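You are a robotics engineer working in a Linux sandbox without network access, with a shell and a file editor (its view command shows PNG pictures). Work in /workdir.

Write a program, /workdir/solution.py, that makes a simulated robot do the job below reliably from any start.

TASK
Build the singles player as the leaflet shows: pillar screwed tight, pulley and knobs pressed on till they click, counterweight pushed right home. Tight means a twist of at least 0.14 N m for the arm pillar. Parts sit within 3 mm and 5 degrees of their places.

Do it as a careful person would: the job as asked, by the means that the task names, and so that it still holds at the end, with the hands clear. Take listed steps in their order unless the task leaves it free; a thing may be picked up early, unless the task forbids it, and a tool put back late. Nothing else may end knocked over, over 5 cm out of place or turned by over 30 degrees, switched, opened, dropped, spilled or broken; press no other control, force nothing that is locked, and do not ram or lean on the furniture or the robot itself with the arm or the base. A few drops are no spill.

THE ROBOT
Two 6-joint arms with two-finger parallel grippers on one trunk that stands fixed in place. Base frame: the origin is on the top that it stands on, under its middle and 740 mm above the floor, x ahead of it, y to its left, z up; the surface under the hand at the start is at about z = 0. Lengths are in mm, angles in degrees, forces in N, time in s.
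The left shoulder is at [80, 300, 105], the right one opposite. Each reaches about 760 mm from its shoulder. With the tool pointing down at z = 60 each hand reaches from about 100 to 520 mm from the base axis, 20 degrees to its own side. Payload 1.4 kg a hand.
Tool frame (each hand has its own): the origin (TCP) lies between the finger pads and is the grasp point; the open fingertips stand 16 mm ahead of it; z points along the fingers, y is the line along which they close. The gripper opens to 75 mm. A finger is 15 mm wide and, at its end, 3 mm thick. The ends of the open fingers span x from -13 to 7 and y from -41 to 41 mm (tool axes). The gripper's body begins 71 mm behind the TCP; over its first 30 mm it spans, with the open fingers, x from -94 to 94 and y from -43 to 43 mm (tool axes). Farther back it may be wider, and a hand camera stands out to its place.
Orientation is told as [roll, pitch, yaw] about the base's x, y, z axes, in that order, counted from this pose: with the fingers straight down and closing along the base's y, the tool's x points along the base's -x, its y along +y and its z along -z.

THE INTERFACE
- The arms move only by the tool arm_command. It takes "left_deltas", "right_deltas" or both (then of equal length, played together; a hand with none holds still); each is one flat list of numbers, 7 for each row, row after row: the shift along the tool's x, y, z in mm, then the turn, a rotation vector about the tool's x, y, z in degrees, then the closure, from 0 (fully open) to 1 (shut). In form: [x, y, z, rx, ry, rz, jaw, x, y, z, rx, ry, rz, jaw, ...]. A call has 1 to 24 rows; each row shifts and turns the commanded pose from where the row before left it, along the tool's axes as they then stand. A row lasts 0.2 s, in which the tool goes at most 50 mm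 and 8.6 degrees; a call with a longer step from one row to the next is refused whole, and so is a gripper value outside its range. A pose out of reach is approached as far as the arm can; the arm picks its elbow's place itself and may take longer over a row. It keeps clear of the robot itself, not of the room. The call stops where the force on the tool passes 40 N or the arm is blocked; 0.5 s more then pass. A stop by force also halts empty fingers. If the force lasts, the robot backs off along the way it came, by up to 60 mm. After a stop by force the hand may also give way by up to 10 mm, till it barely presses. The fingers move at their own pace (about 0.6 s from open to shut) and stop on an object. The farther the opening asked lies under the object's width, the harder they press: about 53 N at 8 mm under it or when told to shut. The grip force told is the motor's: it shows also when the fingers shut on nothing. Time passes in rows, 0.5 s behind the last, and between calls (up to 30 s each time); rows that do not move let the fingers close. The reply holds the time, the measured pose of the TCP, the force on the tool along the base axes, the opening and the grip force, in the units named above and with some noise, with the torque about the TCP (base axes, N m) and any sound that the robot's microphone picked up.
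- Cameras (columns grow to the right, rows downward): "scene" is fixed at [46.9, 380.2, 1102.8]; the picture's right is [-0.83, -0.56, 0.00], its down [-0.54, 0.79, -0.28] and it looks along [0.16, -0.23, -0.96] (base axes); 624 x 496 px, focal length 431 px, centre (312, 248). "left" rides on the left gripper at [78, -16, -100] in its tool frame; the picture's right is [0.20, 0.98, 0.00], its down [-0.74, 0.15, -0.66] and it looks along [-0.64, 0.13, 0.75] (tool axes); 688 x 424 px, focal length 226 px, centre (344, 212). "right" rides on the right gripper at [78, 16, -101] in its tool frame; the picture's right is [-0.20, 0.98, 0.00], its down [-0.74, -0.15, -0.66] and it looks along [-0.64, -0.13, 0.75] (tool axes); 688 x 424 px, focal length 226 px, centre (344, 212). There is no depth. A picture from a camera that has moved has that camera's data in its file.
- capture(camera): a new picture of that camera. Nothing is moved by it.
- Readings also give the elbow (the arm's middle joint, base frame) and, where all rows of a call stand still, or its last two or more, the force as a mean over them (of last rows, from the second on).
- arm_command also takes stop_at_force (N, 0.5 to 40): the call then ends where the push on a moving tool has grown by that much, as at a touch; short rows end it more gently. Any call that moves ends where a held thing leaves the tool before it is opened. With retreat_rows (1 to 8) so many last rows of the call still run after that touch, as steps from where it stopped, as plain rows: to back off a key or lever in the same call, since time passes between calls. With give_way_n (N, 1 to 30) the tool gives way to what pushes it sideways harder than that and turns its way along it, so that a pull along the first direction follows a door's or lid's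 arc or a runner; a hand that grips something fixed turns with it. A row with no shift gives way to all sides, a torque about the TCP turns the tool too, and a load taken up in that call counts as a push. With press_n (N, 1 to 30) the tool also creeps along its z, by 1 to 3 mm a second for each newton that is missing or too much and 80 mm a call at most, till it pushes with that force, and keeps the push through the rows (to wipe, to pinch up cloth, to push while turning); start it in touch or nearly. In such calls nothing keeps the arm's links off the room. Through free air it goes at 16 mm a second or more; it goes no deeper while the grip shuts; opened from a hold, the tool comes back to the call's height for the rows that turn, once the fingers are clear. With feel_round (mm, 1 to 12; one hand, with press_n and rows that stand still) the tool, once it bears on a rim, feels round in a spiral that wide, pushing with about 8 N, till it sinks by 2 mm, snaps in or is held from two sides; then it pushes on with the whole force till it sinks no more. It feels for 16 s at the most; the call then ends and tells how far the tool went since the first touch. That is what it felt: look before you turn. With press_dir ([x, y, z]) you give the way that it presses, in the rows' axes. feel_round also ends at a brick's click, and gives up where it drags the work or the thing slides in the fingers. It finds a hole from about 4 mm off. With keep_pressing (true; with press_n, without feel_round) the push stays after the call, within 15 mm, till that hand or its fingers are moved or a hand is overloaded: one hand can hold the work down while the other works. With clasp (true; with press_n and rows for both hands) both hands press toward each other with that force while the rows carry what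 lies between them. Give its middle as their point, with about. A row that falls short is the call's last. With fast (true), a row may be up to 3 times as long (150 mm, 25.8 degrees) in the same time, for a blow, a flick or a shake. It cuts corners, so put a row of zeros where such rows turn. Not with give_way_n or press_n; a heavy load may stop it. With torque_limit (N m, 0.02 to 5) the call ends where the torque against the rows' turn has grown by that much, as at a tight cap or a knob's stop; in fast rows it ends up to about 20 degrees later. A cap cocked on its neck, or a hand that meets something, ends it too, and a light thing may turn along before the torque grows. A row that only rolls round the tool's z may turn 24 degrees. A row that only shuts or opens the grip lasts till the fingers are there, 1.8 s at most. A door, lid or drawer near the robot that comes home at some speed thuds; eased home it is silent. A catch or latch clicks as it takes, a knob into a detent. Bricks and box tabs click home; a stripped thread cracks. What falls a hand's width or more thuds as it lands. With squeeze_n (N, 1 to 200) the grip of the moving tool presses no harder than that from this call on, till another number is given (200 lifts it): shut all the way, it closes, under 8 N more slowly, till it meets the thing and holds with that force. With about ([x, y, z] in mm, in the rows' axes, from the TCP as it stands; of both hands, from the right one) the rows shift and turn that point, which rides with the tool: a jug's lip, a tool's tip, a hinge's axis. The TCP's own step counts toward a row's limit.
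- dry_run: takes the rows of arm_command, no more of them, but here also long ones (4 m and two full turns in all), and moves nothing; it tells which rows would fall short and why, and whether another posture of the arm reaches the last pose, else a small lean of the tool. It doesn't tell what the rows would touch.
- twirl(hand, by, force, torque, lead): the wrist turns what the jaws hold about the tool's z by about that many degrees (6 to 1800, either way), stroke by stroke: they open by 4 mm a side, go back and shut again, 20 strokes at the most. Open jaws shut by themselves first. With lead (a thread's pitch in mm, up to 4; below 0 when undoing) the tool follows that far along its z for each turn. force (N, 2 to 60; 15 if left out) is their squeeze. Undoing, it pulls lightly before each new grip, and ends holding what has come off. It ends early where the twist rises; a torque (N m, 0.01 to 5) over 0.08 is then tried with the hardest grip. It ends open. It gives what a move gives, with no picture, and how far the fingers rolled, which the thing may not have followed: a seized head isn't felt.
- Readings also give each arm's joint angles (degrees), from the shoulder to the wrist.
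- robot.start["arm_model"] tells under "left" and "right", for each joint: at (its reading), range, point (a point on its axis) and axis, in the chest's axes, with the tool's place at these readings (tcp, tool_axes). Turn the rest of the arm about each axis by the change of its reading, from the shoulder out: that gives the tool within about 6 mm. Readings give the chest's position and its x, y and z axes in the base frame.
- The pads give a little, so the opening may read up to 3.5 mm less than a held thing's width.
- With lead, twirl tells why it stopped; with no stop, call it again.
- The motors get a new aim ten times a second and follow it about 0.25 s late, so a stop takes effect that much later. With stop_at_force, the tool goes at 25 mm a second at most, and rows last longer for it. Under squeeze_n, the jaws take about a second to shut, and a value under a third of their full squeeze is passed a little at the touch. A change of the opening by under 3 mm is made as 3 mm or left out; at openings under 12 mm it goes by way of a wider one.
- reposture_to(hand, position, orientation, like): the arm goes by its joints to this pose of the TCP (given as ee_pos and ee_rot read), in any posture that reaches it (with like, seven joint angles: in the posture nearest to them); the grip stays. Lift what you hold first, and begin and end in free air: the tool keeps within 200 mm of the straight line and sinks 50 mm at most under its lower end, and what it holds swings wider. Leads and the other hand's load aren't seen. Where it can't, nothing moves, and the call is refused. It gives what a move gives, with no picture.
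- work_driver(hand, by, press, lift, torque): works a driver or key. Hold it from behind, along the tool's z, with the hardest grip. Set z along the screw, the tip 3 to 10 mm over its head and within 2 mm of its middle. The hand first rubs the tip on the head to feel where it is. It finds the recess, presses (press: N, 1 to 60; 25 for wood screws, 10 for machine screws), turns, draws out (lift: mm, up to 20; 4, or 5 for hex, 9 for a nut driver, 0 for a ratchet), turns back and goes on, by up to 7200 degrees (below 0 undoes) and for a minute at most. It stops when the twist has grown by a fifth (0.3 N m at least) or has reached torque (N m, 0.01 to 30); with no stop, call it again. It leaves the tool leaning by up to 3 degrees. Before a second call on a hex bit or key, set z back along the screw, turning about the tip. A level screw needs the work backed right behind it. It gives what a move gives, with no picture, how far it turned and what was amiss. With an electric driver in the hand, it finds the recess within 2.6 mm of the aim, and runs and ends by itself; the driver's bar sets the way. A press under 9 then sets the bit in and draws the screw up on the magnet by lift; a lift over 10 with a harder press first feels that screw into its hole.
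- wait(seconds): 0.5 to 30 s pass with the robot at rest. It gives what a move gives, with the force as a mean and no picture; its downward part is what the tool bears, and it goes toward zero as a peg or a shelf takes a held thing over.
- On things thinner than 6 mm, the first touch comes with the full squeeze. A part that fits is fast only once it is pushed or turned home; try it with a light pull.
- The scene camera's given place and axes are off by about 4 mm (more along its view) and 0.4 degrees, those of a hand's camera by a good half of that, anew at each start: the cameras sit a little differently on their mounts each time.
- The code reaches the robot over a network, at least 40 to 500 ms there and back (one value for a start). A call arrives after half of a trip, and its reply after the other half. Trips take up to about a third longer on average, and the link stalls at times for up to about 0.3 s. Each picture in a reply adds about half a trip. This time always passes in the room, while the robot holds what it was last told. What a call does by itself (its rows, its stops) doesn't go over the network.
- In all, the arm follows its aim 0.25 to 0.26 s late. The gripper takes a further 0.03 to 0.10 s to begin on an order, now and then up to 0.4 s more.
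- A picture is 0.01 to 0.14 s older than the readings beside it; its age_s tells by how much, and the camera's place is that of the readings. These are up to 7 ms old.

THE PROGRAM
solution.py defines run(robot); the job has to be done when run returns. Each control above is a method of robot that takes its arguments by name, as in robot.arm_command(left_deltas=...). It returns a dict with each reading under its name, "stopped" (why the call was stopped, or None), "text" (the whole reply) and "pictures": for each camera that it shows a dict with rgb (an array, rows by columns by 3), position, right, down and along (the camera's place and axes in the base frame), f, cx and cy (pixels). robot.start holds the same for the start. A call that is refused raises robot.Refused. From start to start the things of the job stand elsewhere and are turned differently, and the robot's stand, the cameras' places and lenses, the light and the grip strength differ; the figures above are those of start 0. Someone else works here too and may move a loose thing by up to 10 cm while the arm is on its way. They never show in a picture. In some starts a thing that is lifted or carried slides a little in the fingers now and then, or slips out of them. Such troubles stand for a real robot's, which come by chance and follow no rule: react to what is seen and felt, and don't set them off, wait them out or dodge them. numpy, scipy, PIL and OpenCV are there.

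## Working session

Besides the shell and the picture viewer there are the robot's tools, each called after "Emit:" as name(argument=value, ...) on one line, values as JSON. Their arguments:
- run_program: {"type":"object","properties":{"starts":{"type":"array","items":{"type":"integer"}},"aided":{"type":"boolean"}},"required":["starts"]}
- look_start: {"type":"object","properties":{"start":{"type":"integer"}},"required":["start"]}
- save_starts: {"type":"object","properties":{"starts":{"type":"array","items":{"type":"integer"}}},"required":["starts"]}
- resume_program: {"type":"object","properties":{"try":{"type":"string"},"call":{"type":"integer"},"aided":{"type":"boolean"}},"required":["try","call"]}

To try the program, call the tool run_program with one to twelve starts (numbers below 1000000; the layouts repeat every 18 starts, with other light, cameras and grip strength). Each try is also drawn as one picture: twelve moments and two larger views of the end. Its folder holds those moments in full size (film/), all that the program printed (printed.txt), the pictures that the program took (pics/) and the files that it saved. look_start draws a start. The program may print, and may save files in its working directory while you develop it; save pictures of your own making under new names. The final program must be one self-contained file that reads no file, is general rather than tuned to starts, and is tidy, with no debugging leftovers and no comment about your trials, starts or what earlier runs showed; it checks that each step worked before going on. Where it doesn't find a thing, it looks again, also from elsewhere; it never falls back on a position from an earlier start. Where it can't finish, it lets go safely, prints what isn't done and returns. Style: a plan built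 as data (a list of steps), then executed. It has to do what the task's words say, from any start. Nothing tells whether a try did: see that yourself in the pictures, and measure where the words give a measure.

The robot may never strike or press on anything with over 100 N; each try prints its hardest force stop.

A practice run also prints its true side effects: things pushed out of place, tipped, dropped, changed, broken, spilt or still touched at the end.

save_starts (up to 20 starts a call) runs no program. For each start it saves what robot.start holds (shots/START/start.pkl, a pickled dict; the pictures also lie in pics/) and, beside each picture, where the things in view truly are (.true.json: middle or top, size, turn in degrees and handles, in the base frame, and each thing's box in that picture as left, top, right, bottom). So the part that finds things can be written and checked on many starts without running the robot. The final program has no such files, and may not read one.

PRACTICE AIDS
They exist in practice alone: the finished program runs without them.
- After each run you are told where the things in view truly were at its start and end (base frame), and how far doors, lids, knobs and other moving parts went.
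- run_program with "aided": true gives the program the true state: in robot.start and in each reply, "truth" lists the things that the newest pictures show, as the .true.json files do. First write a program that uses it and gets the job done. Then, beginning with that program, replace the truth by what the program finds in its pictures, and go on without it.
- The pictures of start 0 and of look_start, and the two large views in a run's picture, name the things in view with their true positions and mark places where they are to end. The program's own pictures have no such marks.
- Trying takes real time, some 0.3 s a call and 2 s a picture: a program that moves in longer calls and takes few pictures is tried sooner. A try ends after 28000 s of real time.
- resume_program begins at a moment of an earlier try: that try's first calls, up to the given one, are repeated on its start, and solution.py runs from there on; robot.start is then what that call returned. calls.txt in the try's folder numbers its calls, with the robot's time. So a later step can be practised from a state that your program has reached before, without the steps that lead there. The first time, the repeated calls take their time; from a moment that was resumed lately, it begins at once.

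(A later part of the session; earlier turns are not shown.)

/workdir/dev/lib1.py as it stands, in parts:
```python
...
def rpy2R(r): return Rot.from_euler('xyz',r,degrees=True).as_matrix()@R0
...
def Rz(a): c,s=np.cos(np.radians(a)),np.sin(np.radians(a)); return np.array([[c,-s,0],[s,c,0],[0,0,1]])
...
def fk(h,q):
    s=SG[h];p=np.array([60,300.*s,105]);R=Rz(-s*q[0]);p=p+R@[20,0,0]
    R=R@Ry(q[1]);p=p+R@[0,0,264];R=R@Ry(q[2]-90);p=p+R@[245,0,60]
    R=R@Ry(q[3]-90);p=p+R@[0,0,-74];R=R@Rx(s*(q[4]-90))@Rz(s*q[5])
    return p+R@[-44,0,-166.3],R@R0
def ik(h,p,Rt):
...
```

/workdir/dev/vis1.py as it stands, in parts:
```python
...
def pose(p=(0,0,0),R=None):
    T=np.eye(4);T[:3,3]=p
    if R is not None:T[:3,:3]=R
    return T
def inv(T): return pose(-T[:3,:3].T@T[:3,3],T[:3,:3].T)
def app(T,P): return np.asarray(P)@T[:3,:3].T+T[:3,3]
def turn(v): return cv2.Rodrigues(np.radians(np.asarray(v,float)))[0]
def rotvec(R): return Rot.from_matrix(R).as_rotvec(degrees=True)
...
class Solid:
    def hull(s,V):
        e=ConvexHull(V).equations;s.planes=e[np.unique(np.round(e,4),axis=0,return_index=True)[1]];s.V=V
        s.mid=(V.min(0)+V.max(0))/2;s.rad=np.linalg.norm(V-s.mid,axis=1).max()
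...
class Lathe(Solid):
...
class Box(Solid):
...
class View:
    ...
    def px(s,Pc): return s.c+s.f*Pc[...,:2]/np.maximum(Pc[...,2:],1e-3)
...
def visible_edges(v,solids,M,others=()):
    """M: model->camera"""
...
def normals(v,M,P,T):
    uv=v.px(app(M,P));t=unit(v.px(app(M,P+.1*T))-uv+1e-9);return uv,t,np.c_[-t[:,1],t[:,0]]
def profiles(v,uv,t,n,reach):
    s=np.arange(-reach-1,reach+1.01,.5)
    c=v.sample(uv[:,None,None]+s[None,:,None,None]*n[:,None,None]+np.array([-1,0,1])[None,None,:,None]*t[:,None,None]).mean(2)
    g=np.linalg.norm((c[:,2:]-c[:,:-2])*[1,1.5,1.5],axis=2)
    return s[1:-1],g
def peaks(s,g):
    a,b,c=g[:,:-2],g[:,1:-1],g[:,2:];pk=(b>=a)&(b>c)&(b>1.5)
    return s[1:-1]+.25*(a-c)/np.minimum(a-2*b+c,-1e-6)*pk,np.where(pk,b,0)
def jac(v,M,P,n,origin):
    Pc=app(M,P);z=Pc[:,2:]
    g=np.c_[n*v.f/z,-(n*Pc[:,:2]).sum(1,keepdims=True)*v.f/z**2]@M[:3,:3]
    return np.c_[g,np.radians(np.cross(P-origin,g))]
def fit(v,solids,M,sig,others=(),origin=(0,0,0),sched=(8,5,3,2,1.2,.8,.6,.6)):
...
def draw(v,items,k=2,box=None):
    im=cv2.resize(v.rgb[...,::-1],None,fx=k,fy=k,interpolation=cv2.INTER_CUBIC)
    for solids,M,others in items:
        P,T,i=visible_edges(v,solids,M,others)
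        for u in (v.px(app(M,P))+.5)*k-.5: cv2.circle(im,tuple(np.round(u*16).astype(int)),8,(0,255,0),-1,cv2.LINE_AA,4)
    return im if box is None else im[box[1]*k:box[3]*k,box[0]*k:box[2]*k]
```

```bash
cd /workdir; cat >> dev/vis1.py <<'E'
class Hull(Solid):
    def __init__(s,V): s.hull(np.array(V,float))
FING=np.array([(8,0,15.5),(-3,0,15.5),(-17,0,0),(-45,0,-36),(-60,0,-65),(9,0,-65),(8,3,15.5),(-3,3,15.5),(8,8,-3),(9,25,-55),(9,25,-68),(-60,25,-65)])
def gripper(w): return [Hull((FING+[0,w/2,0])*[1,s,1]) for s in(1,-1)]+[Box((-94,-60,-200),(11,60,-63))]
def fitm(obs,solids,X,sig,origin=(0,0,0),sched=(8,5,3,2,1.2,.8,.6,.6)):
    """obs: (view,G world->cam,others)"""
    origin=np.array(origin,float);x=np.zeros(6);W=np.diag(1/np.array(sig,float)**2)
    for sg in sched:
        L=[]
        for k,(v,G,others) in enumerate(obs):
            M=G@X;P,T,idx=visible_edges(v,solids,M,others)
            if len(P)<3: continue
            uv,t,n=normals(v,M,P,T);off,st=peaks(*profiles(v,uv,t,n,np.ceil(2.5*sg)));L.append((off,st,jac(v,M,P,n,origin),P,n,idx,idx*0+k,uv))
        if not L:return X,None
        off,st,J,P,n,idx,vi,uv=[np.concatenate(a) for a in zip(*L)];d=np.zeros(6)
        st=st**2/(st**2+36)*np.sqrt(st)
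        for it in range(4):
            w=st*np.exp(-.5*((off-(J@d)[:,None])/sg)**2);tot=w.sum(1);r=(w*off).sum(1)/(tot+1e-9);w=tot/(tot+.5)/(4*sg*sg)
            A=J.T@(J*w[:,None])+W;d=np.linalg.solve(A,J.T@(w*r)-W@x)
        x+=d;R=turn(d[3:]);X=X@pose(origin+d[:3]-R@origin,R)
    return X,dict(P=P,n=n,r=r-J@d,w=tot/(tot+.5),idx=idx,A=A,uv=uv,x=x,vi=vi,J=J)
E
cat > dev/t4.py <<'E'
import sys;sys.path.insert(0,'dev')
from vis1 import *;from lib1 import *
np.set_printoptions(suppress=True,precision=2,linewidth=200)
log,shots=pickle.load(open('runs/006_start0/data.pkl','rb'))
pins=np.array([(-40,6,3.5,54),(-72,38,3,22),(-93,59,2.5,15),(98,66,4,16),(-115,-88,2.5,12),(42,-88,2.5,12)],float)
def pin(x,y,r,h,c=1.5): return Lathe([(r,0),(r,h-c),(r-c,h)],pose((x,y,0)),step=1)
sock=np.array([98,-34,12.]);TH=26
def model(): return [Box((-135,-108,-TH),(135,108,0),8,step=3)]+[pin(*p) for p in pins]+[Lathe([(16,0),(16,2)],pose((*pins[3,:2],0))),Lathe([(8,0),(8,2)],pose((*pins[2,:2],0))),Box((sock[0]-12,sock[1]-10,0),(sock[0]+12,sock[1]+10,sock[2]),2)]
Tp=pose((340,160,40),Rz(-90))
ids=list(range(35,60));V={i:View(shots[i][2]) for i in ids};g=gripper(75)
Tt={i:pose(shots[i][3]['left_ee_pos'],rpy2R(shots[i][3]['left_ee_rot'])) for i in ids}
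oth={i:[(g,inv(V[i].T)@Tt[i],3)] for i in ids}
M={i:pose(R=turn([3,0,0]))@inv(V[i].T)@Tp for i in ids}
pl=model()
for i in ids:
    M[i],r=fit(V[i],pl,M[i],[6,6,6,3,3,3],oth[i],origin=inv(M[i])[:3,3])
    E=inv(V[i].T)@Tp@inv(M[i]);print(i,shots[i][1],E[:3,3],rotvec(E[:3,:3]),len(r['w']),r['w'].mean().round(2))
ims=[draw(V[i],[(pl,M[i],oth[i])],k=2,box=(180,0,510,250)) for i in (35,37,41,45,47,49,50,54,58)]
cv2.imwrite('dev/v.png',np.vstack([np.hstack(ims[i:i+3]) for i in(0,3,6)]))
E
python3 dev/t4.py
```

```text
35 stud [10.61 -9.64  0.86] [-3.66 -3.49 -0.76] 608 0.32
36 stud [ 6.43 10.03 -2.01] [-0.53  0.43  4.12] 462 0.46
37 stud [11.06  5.34  3.47] [-0.73 -6.6  -1.95] 243 0.65
38 socket [-7.82 -9.1  -0.03] [-5.17 -0.79  1.74] 330 0.58
39 socket [9.69 8.67 1.72] [-0.44 -0.56  2.87] 464 0.29
40 socket [ -7.81 -18.42   7.1 ] [-7.63  3.23 -0.04] 446 0.26
41 socket [-15.77  -1.38  -8.67] [-2.72  2.75  1.03] 368 0.37
42 vol [-8.93 -7.1   1.28] [-3.5  -0.86  1.75] 814 0.46
43 vol [-9.03  9.95  4.25] [1.35 3.2  6.06] 588 0.31
44 vol [  3.67 -10.79   5.49] [-6.44 -0.6   0.68] 425 0.35
45 vol [-10.43  -7.61  -5.  ] [-5.09 -0.66  2.01] 811 0.56
46 vol [-7.64 -3.95 -1.44] [-3.05 -1.22  2.4 ] 714 0.45
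47 spindle [  0.65 -15.57   0.43] [-5.71 -1.85  2.47] 621 0.46
48 spindle [ 10.46 -12.01  -2.63] [-3.17 -4.47 -1.08] 565 0.55
49 spindle [-5.87 -3.88  0.22] [-2.81  2.07  5.14] 758 0.48
50 spindle [-6.49  0.79  1.1 ] [-0.68  1.49  0.76] 768 0.34
51 motor [ -1.44 -15.15   0.55] [-5.52  0.39  0.12] 637 0.47
52 motor [11.76 -4.38  1.17] [-1.23 -4.5  -1.3 ] 527 0.48
53 motor [-3.97 -3.05  0.39] [-2.26  2.16  4.22] 746 0.49
54 motor [ 2.63 -6.14  0.49] [-4.21 -0.89  0.29] 524 0.44
55 speed [  8.75 -18.29  10.5 ] [-5.41 -2.92  0.92] 702 0.46
56 speed [-5.7 -3.9 -4.1] [-1.92  2.26  0.43] 486 0.35
57 speed [ 0.26 -1.85  4.29] [-1.78 -0.13  3.3 ] 481 0.47
58 speed [  4.96 -14.77   1.87] [-6.32 -1.65  1.08] 847 0.5
59 speed [  4.99 -17.87  11.44] [-5.8  -2.2   2.17] 487 0.59
```

View /workdir/dev/v.png

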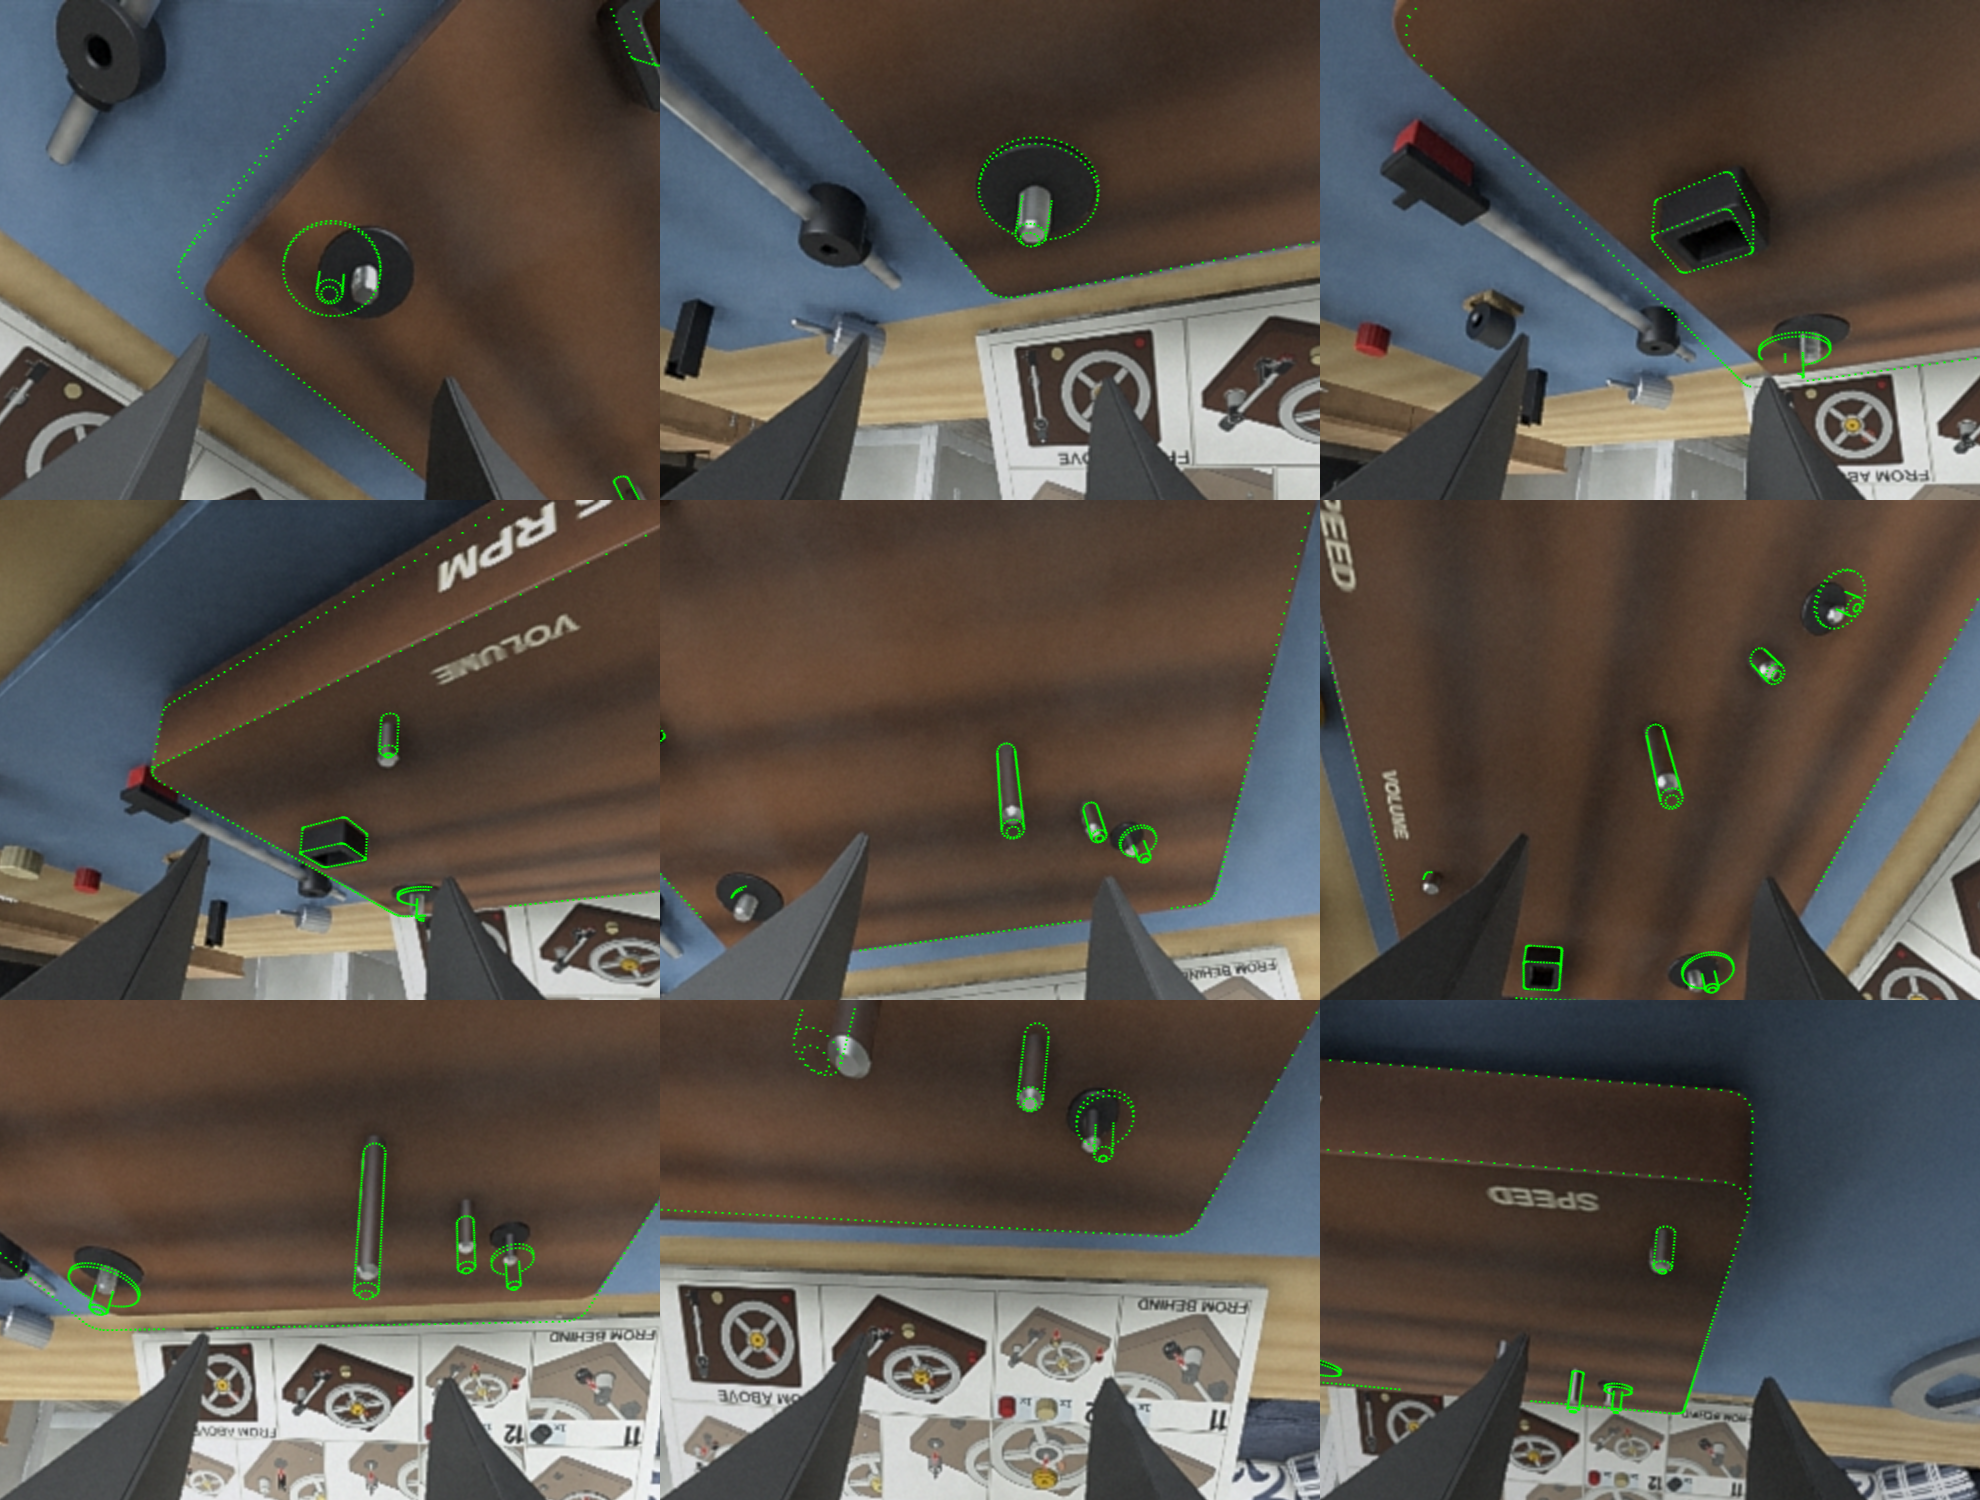

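```bash
cd /workdir; cat > dev/t5.py <<'E'
import sys;sys.path.insert(0,'dev')
from vis1 import *;from lib1 import *
from scipy.optimize import least_squares
np.set_printoptions(suppress=True,precision=2,linewidth=200)
log,shots=pickle.load(open('runs/006_start0/data.pkl','rb'))
ids=list(range(35,60));V={i:View(shots[i][2]) for i in ids};g=gripper(75)
Tt={i:pose(shots[i][3]['left_ee_pos'],rpy2R(shots[i][3]['left_ee_rot'])) for i in ids}
Q={i:ik('left',Tt[i][:3,3],Tt[i][:3,:3]) for i in ids}
C={i:inv(Tt[i])@V[i].T for i in ids}
print(np.std([C[i][:3,3] for i in ids],0))
pts={35:{'stud':(366,291)},37:{'stud':(372,236)},47:{'sp':(353,313),'id':(434,330),'mo':(472,347),'stud':(83,412)},49:{'sp':(348,283),'id':(450,168),'mo':(515,114),'vol':(111,388),'stud':(375,483)},
50:{'sp':(368,272),'id':(466,248),'mo':(510,260),'stud':(105,287)},54:{'sp':(192,58),'id':(370,101),'mo':(431,146)},45:{'vol':(388,261)},58:{'spd':(342,265)},41:{'stud':(491,357)}}
names=['sp','id','mo','stud','vol','spd'];P0=np.array([(-40,6,48),(-72,38,22),(-93,59,15),(98,66,16),(42,-88,12),(-115,-88,12)],float)
# points on the outline: (view,pixel,axis,value)
ed=[(35,(204,290),0,133),(35,(400,45),0,135),(35,(400,460),1,108),(37,(100,50),0,135),(37,(280,240),0,135),(37,(600,250),1,108),(47,(600,220),0,-135),(47,(640,60),0,-135),(47,(300,440),1,108),(49,(25,200),1,-108),(49,(70,380),1,-108),(49,(620,160),1,108),(50,(300,315),1,108),(50,(630,245),0,-135),(54,(200,220),1,108),(54,(600,120),0,-135),(45,(400,150),1,-108),(45,(230,305),0,135),(58,(150,160),1,-108),(58,(400,310),0,-135),(41,(300,240),0,135),(41,(600,370),1,108)]
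def cam(i,x): return pose(*fk('left',Q[i]+x[:6]))@C[i]@pose(x[6:9],turn(x[9:12]))
def res(x):
    P=x[13:].reshape(-1,3);Tp=pose((340,160,x[12]),Rz(-90));r=[]
    for i,d in pts.items():
        M=inv(cam(i,x))@Tp
        for n,u in d.items(): r+=list(V[i].px(app(M,P[names.index(n)]))-(np.array([180+u[0]/2,u[1]/2])-.25))
    for i,u,a,val in ed[1:]:
        T=inv(Tp)@cam(i,x);d=T[:3,:3]@np.r_[(np.array([180+u[0]/2,u[1]/2])-V[i].c)/V[i].f,1];p=T[:3,3]-d*T[2,3]/d[2];r.append((p[a]-val)/2)
    return np.r_[r,x[:6]/3,x[6:9]/1.5,x[9:12]/.3,(x[12]+P[0,2]-94)*3,(P-P0).ravel()/10]
s=least_squares(res,np.r_[np.zeros(12),44,P0.ravel()],loss='soft_l1');print(s.x[:13],s.x[13:].reshape(-1,3),s.fun[:70])
pickle.dump(s.x,open('dev/x5.pkl','wb'))
E
python3 dev/t5.py
```

```text
[0.26 0.54 0.32]
[ 2.11  2.   -2.91  0.12  1.53 -1.55 -0.24  0.91 -6.23 -0.8   0.02  0.06 46.28] [[ -35.12   13.14   47.71]
 [ -65.27   43.34   18.26]
 [ -82.57   60.54   12.5 ]
 [ 102.38   59.99    8.81]
 [  41.06  -80.57   16.33]
 [-111.2   -83.32   18.99]] [ 0.38  0.95 -0.83 -6.51  0.13  0.34 -0.93 -0.46 -0.72  0.76  1.57 -0.08  0.65 -1.29  0.11  0.67  0.07  0.17  0.03 -2.94  2.19  0.73  0.06  0.62  0.24  0.36 -0.04  0.81  0.01  1.82 -0.61 -0.41  0.92
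 -0.08  0.97 -0.97 -0.42  0.4   0.02 -0.04 -1.31  0.22  2.68  0.91  0.99 -0.52 -1.41  0.02 -1.12  1.54  0.87  0.41  1.   -0.19  2.33 -2.42  1.94  5.37 -7.89  5.29  0.31 -2.02  4.09  0.7   0.67 -0.97
  0.04  0.51 -0.52 -0.16]
```

```bash
cd /workdir; cat >> dev/t5.py <<'E'
used=sorted(pts);n0=len(s.x)
cam0=cam
def cam(i,x): k=n0+6*used.index(i);return cam0(i,x)@pose(x[k:k+3],turn(x[k+3:k+6]))
def res2(x):
    P=x[13:n0].reshape(-1,3);Tp=pose((340,160,x[12]),Rz(-90));r=[]
    for i,d in pts.items():
        M=inv(cam(i,x))@Tp
        for n,u in d.items(): r+=list(3*(V[i].px(app(M,P[names.index(n)]))-(np.array([180+u[0]/2,u[1]/2])-.25)))
    for i,u,a,val in ed[1:]:
        T=inv(Tp)@cam(i,x);d=T[:3,:3]@np.r_[(np.array([180+u[0]/2,u[1]/2])-V[i].c)/V[i].f,1];p=T[:3,3]-d*T[2,3]/d[2];r.append((p[a]-val))
    return np.r_[r,x[:6]/3,x[6:9]/1.5,x[9:12]/.3,(x[12]+P[0,2]-94)*3,(P-P0).ravel()/10,(x[n0:].reshape(-1,6)/[2,2,2,.7,.7,.7]).ravel()]
s=least_squares(res2,np.r_[s.x,np.zeros(6*len(used))],loss='soft_l1');print(s.x[:13],s.x[13:n0].reshape(-1,3),s.fun[:70],s.x[n0:].reshape(-1,6),sep='\n')
pickle.dump((s.x[:n0],{i:(cam(i,s.x) if i in used else cam0(i,s.x)) for i in ids}),open('dev/x5.pkl','wb'))
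E
python3 dev/t5.py | tail -22
```

```text
 [-111.2   -83.32   18.99]] [ 0.38  0.95 -0.83 -6.51  0.13  0.34 -0.93 -0.46 -0.72  0.76  1.57 -0.08  0.65 -1.29  0.11  0.67  0.07  0.17  0.03 -2.94  2.19  0.73  0.06  0.62  0.24  0.36 -0.04  0.81  0.01  1.82 -0.61 -0.41  0.92
 -0.08  0.97 -0.97 -0.42  0.4   0.02 -0.04 -1.31  0.22  2.68  0.91  0.99 -0.52 -1.41  0.02 -1.12  1.54  0.87  0.41  1.   -0.19  2.33 -2.42  1.94  5.37 -7.89  5.29  0.31 -2.02  4.09  0.7   0.67 -0.97
  0.04  0.51 -0.52 -0.16]
[ 2.48 -1.72  0.51 -1.34  1.64 -0.33  0.61  0.56 -1.68 -0.15  0.08  0.01 45.26]
[[ -36.27    7.6    48.74]
 [ -67.14   38.72   18.36]
 [ -85.07   56.08   12.37]
 [ 100.53   56.69   10.46]
 [  47.56  -84.69   11.66]
 [-112.64  -88.4    11.5 ]]
[-0.17 -0.14  0.04 -0.53  0.13  0.41 -0.66 -1.67  1.16  1.87  0.01 -0.18  0.03 -0.7  -0.13  2.22  0.06 -0.4  -0.03  0.19  0.12 -0.22 -0.3   0.25  0.41 -0.69 -0.3   0.45  0.02  0.16 -0.15 -0.18  1.09
  1.21 -0.66 -1.83  0.09 -0.08  0.    0.   -0.01  1.64  4.77  0.12  0.02 -1.42 -1.77 -0.27 -1.46  0.65 -0.19  0.37 -0.36  0.62  1.23 -1.79  0.22  0.48 -0.79  0.12  0.24  0.47  2.11  0.83 -0.57  0.17
 -0.45  0.55 -0.11  0.41]
[[  0.18  -0.7    1.15   0.2   -0.15   0.29]
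 [ -0.61  -1.53 -11.93   0.21  -0.46   2.61]
 [  0.22   1.32   0.93  -0.17  -0.32  -1.58]
 [ -2.04   0.58  -1.88  -1.25  -1.29  -3.48]
 [ -0.1    0.29   4.62   0.2    0.09   0.36]
 [  1.4   -0.23   0.57  -0.26   0.42  -0.01]
 [ -1.04   3.19  -0.93   0.2    0.57   0.48]
 [  2.09  -0.35  -2.83  -0.78   1.15  -0.55]
 [  1.24  -0.26  -0.4    0.08   0.38   0.17]]
```

```bash
cd /workdir; cat > dev/t6.py <<'E'
import sys;sys.path.insert(0,'dev')
from vis1 import *;from lib1 import *
np.set_printoptions(suppress=True,precision=2,linewidth=200)
log,shots=pickle.load(open('runs/006_start0/data.pkl','rb'))
x5,cams=pickle.load(open('dev/x5.pkl','rb'))
ids=list(range(35,60));V={i:View(shots[i][2]) for i in ids};g=gripper(75)
Tt={i:pose(shots[i][3]['left_ee_pos'],rpy2R(shots[i][3]['left_ee_rot'])) for i in ids}
oth={i:[(g,inv(V[i].T)@Tt[i],3)] for i in ids}
Tp=pose((340,160,45),Rz(-90))
def ortho(i,T,z,k=2.):
    X,Y=np.meshgrid(np.arange(-150,150,1/k),np.arange(120,-120,-1/k));P=np.stack([X,Y,X*0+z],-1)
    Pc=app(inv(T)@Tp,P);uv=V[i].px(Pc).astype('f4')
    im=cv2.remap(V[i].rgb[...,::-1],uv[...,0],uv[...,1],cv2.INTER_LINEAR)
    cv2.rectangle(im,(30,24),(570,456),(0,255,0));cv2.putText(im,str(i),(5,15),0,.5,(255,255,255));return im
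ims=[ortho(i,V[i].T,0) for i in (35,36,37,47,48,49,42,45,58)]
cv2.imwrite('dev/v.png',np.vstack([np.hstack(ims[i:i+3]) for i in(0,3,6)]))
E
python3 dev/t6.py
```

```text
(no output)
```

View /workdir/dev/v.png

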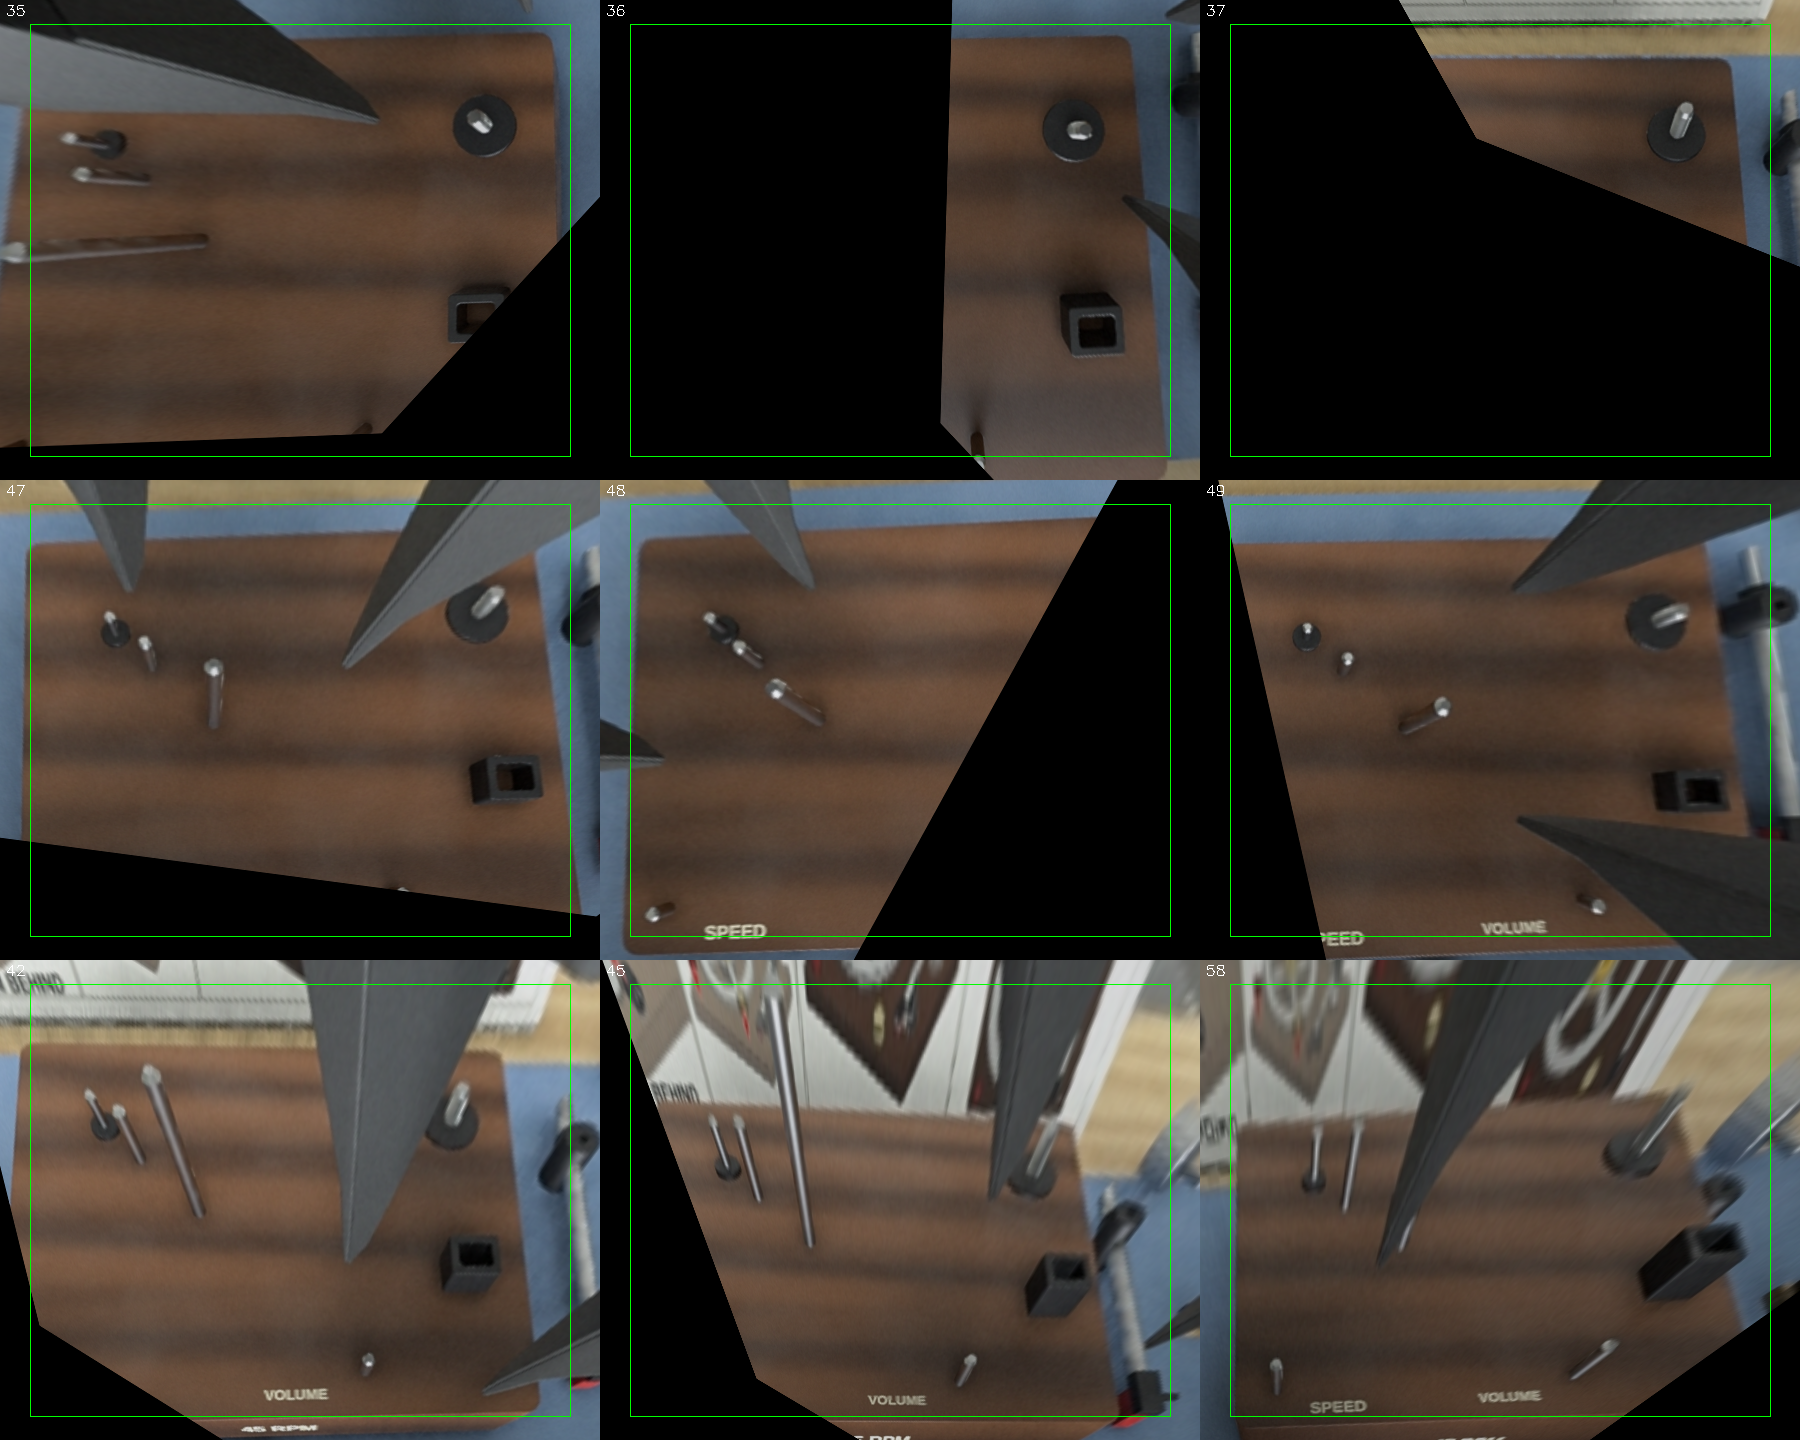

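```bash
cd /workdir; cat >> dev/t6.py <<'E'
box=[Box((-135,-108,-28),(135,108,0),8,step=3)]
CM={}
for i in ids:
    best=None
    for a in (3,4.5,6):
      for b in (-2,0,2):
        M=pose(R=turn([a,b,-2]))@inv(V[i].T)@Tp
        M,r=fit(V[i],box,M,[8,8,5,4,4,4],oth[i],origin=inv(M)[:3,3],sched=(8,5,3,2,1,.6))
        if best is None or r['w'].mean()>best[0]:best=(r['w'].mean(),M)
    CM[i]=Tp@inv(best[1]);E=inv(V[i].T)@CM[i];print(i,round(best[0],2),E[:3,3],rotvec(E[:3,:3]))
ims=[ortho(i,CM[i],0) for i in (35,36,37,47,48,49,42,45,58)]
cv2.imwrite('dev/v.png',np.vstack([np.hstack(ims[i:i+3]) for i in(0,3,6)]))
pickle.dump(CM,open('dev/x6.pkl','wb'))
E
python3 dev/t6.py
```

```text
35 0.78 [  4.87 -11.42  -7.71] [-3.29 -3.97 -1.12]
36 0.82 [-7.25  7.73  1.83] [-1.97  2.62  4.7 ]
37 0.86 [-2.86  0.71  1.05] [-3.5  -3.16  0.41]
38 0.88 [-4.87 -2.29 -3.36] [-4.29 -1.65  1.81]
39 0.82 [  3.37 -13.65 -10.48] [-3.49 -4.27 -1.04]
40 0.89 [-5.8   9.76  2.4 ] [-2.11  2.45  4.68]
41 0.84 [-7.75  0.25 -2.75] [-3.67 -2.64  1.37]
42 0.64 [  2.97 -12.59  -8.63] [-6.64 -2.83  0.91]
43 0.81 [  2.11 -19.    -8.77] [-4.98 -4.03 -1.1 ]
44 0.85 [-7.13  9.81 12.6 ] [-2.11  2.65  4.81]
45 0.81 [-15.96  -6.14   2.26] [-5.53 -0.3   2.61]
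46 0.82 [-11.14 -10.53   2.21] [-5.93 -0.33  2.25]
47 0.88 [ -4.38 -10.84  -3.97] [-5.31 -0.66  2.03]
48 0.88 [ 9.33 -9.2  -6.83] [-3.26 -4.27 -0.99]
49 0.87 [-7.6   3.1  -1.89] [-2.23  2.61  4.59]
50 0.8 [ -3.73 -11.45 -25.16] [-5.29 -1.21  1.05]
51 0.88 [ -2.02 -11.19  -4.19] [-5.14 -0.77  2.01]
52 0.86 [ 9.81 -7.49 -5.64] [-2.93 -4.21 -0.95]
53 0.86 [-5.71  2.51 -2.16] [-2.03  2.32  4.35]
54 0.88 [-1.74 -3.52 -9.  ] [-5.15 -1.16  1.61]
55 0.78 [  1.08 -12.24  -2.49] [-5.52 -0.95  1.91]
56 0.77 [ 1.44 -7.26  1.55] [-3.64 -0.04 -0.03]
57 0.68 [-8.72 -6.63 11.74] [-2.61  2.99  4.79]
58 0.75 [ 1.59 -5.35 -5.52] [-5.33 -1.17  1.42]
59 0.79 [  0.69 -16.78   2.53] [-6.35 -0.88  2.  ]
```

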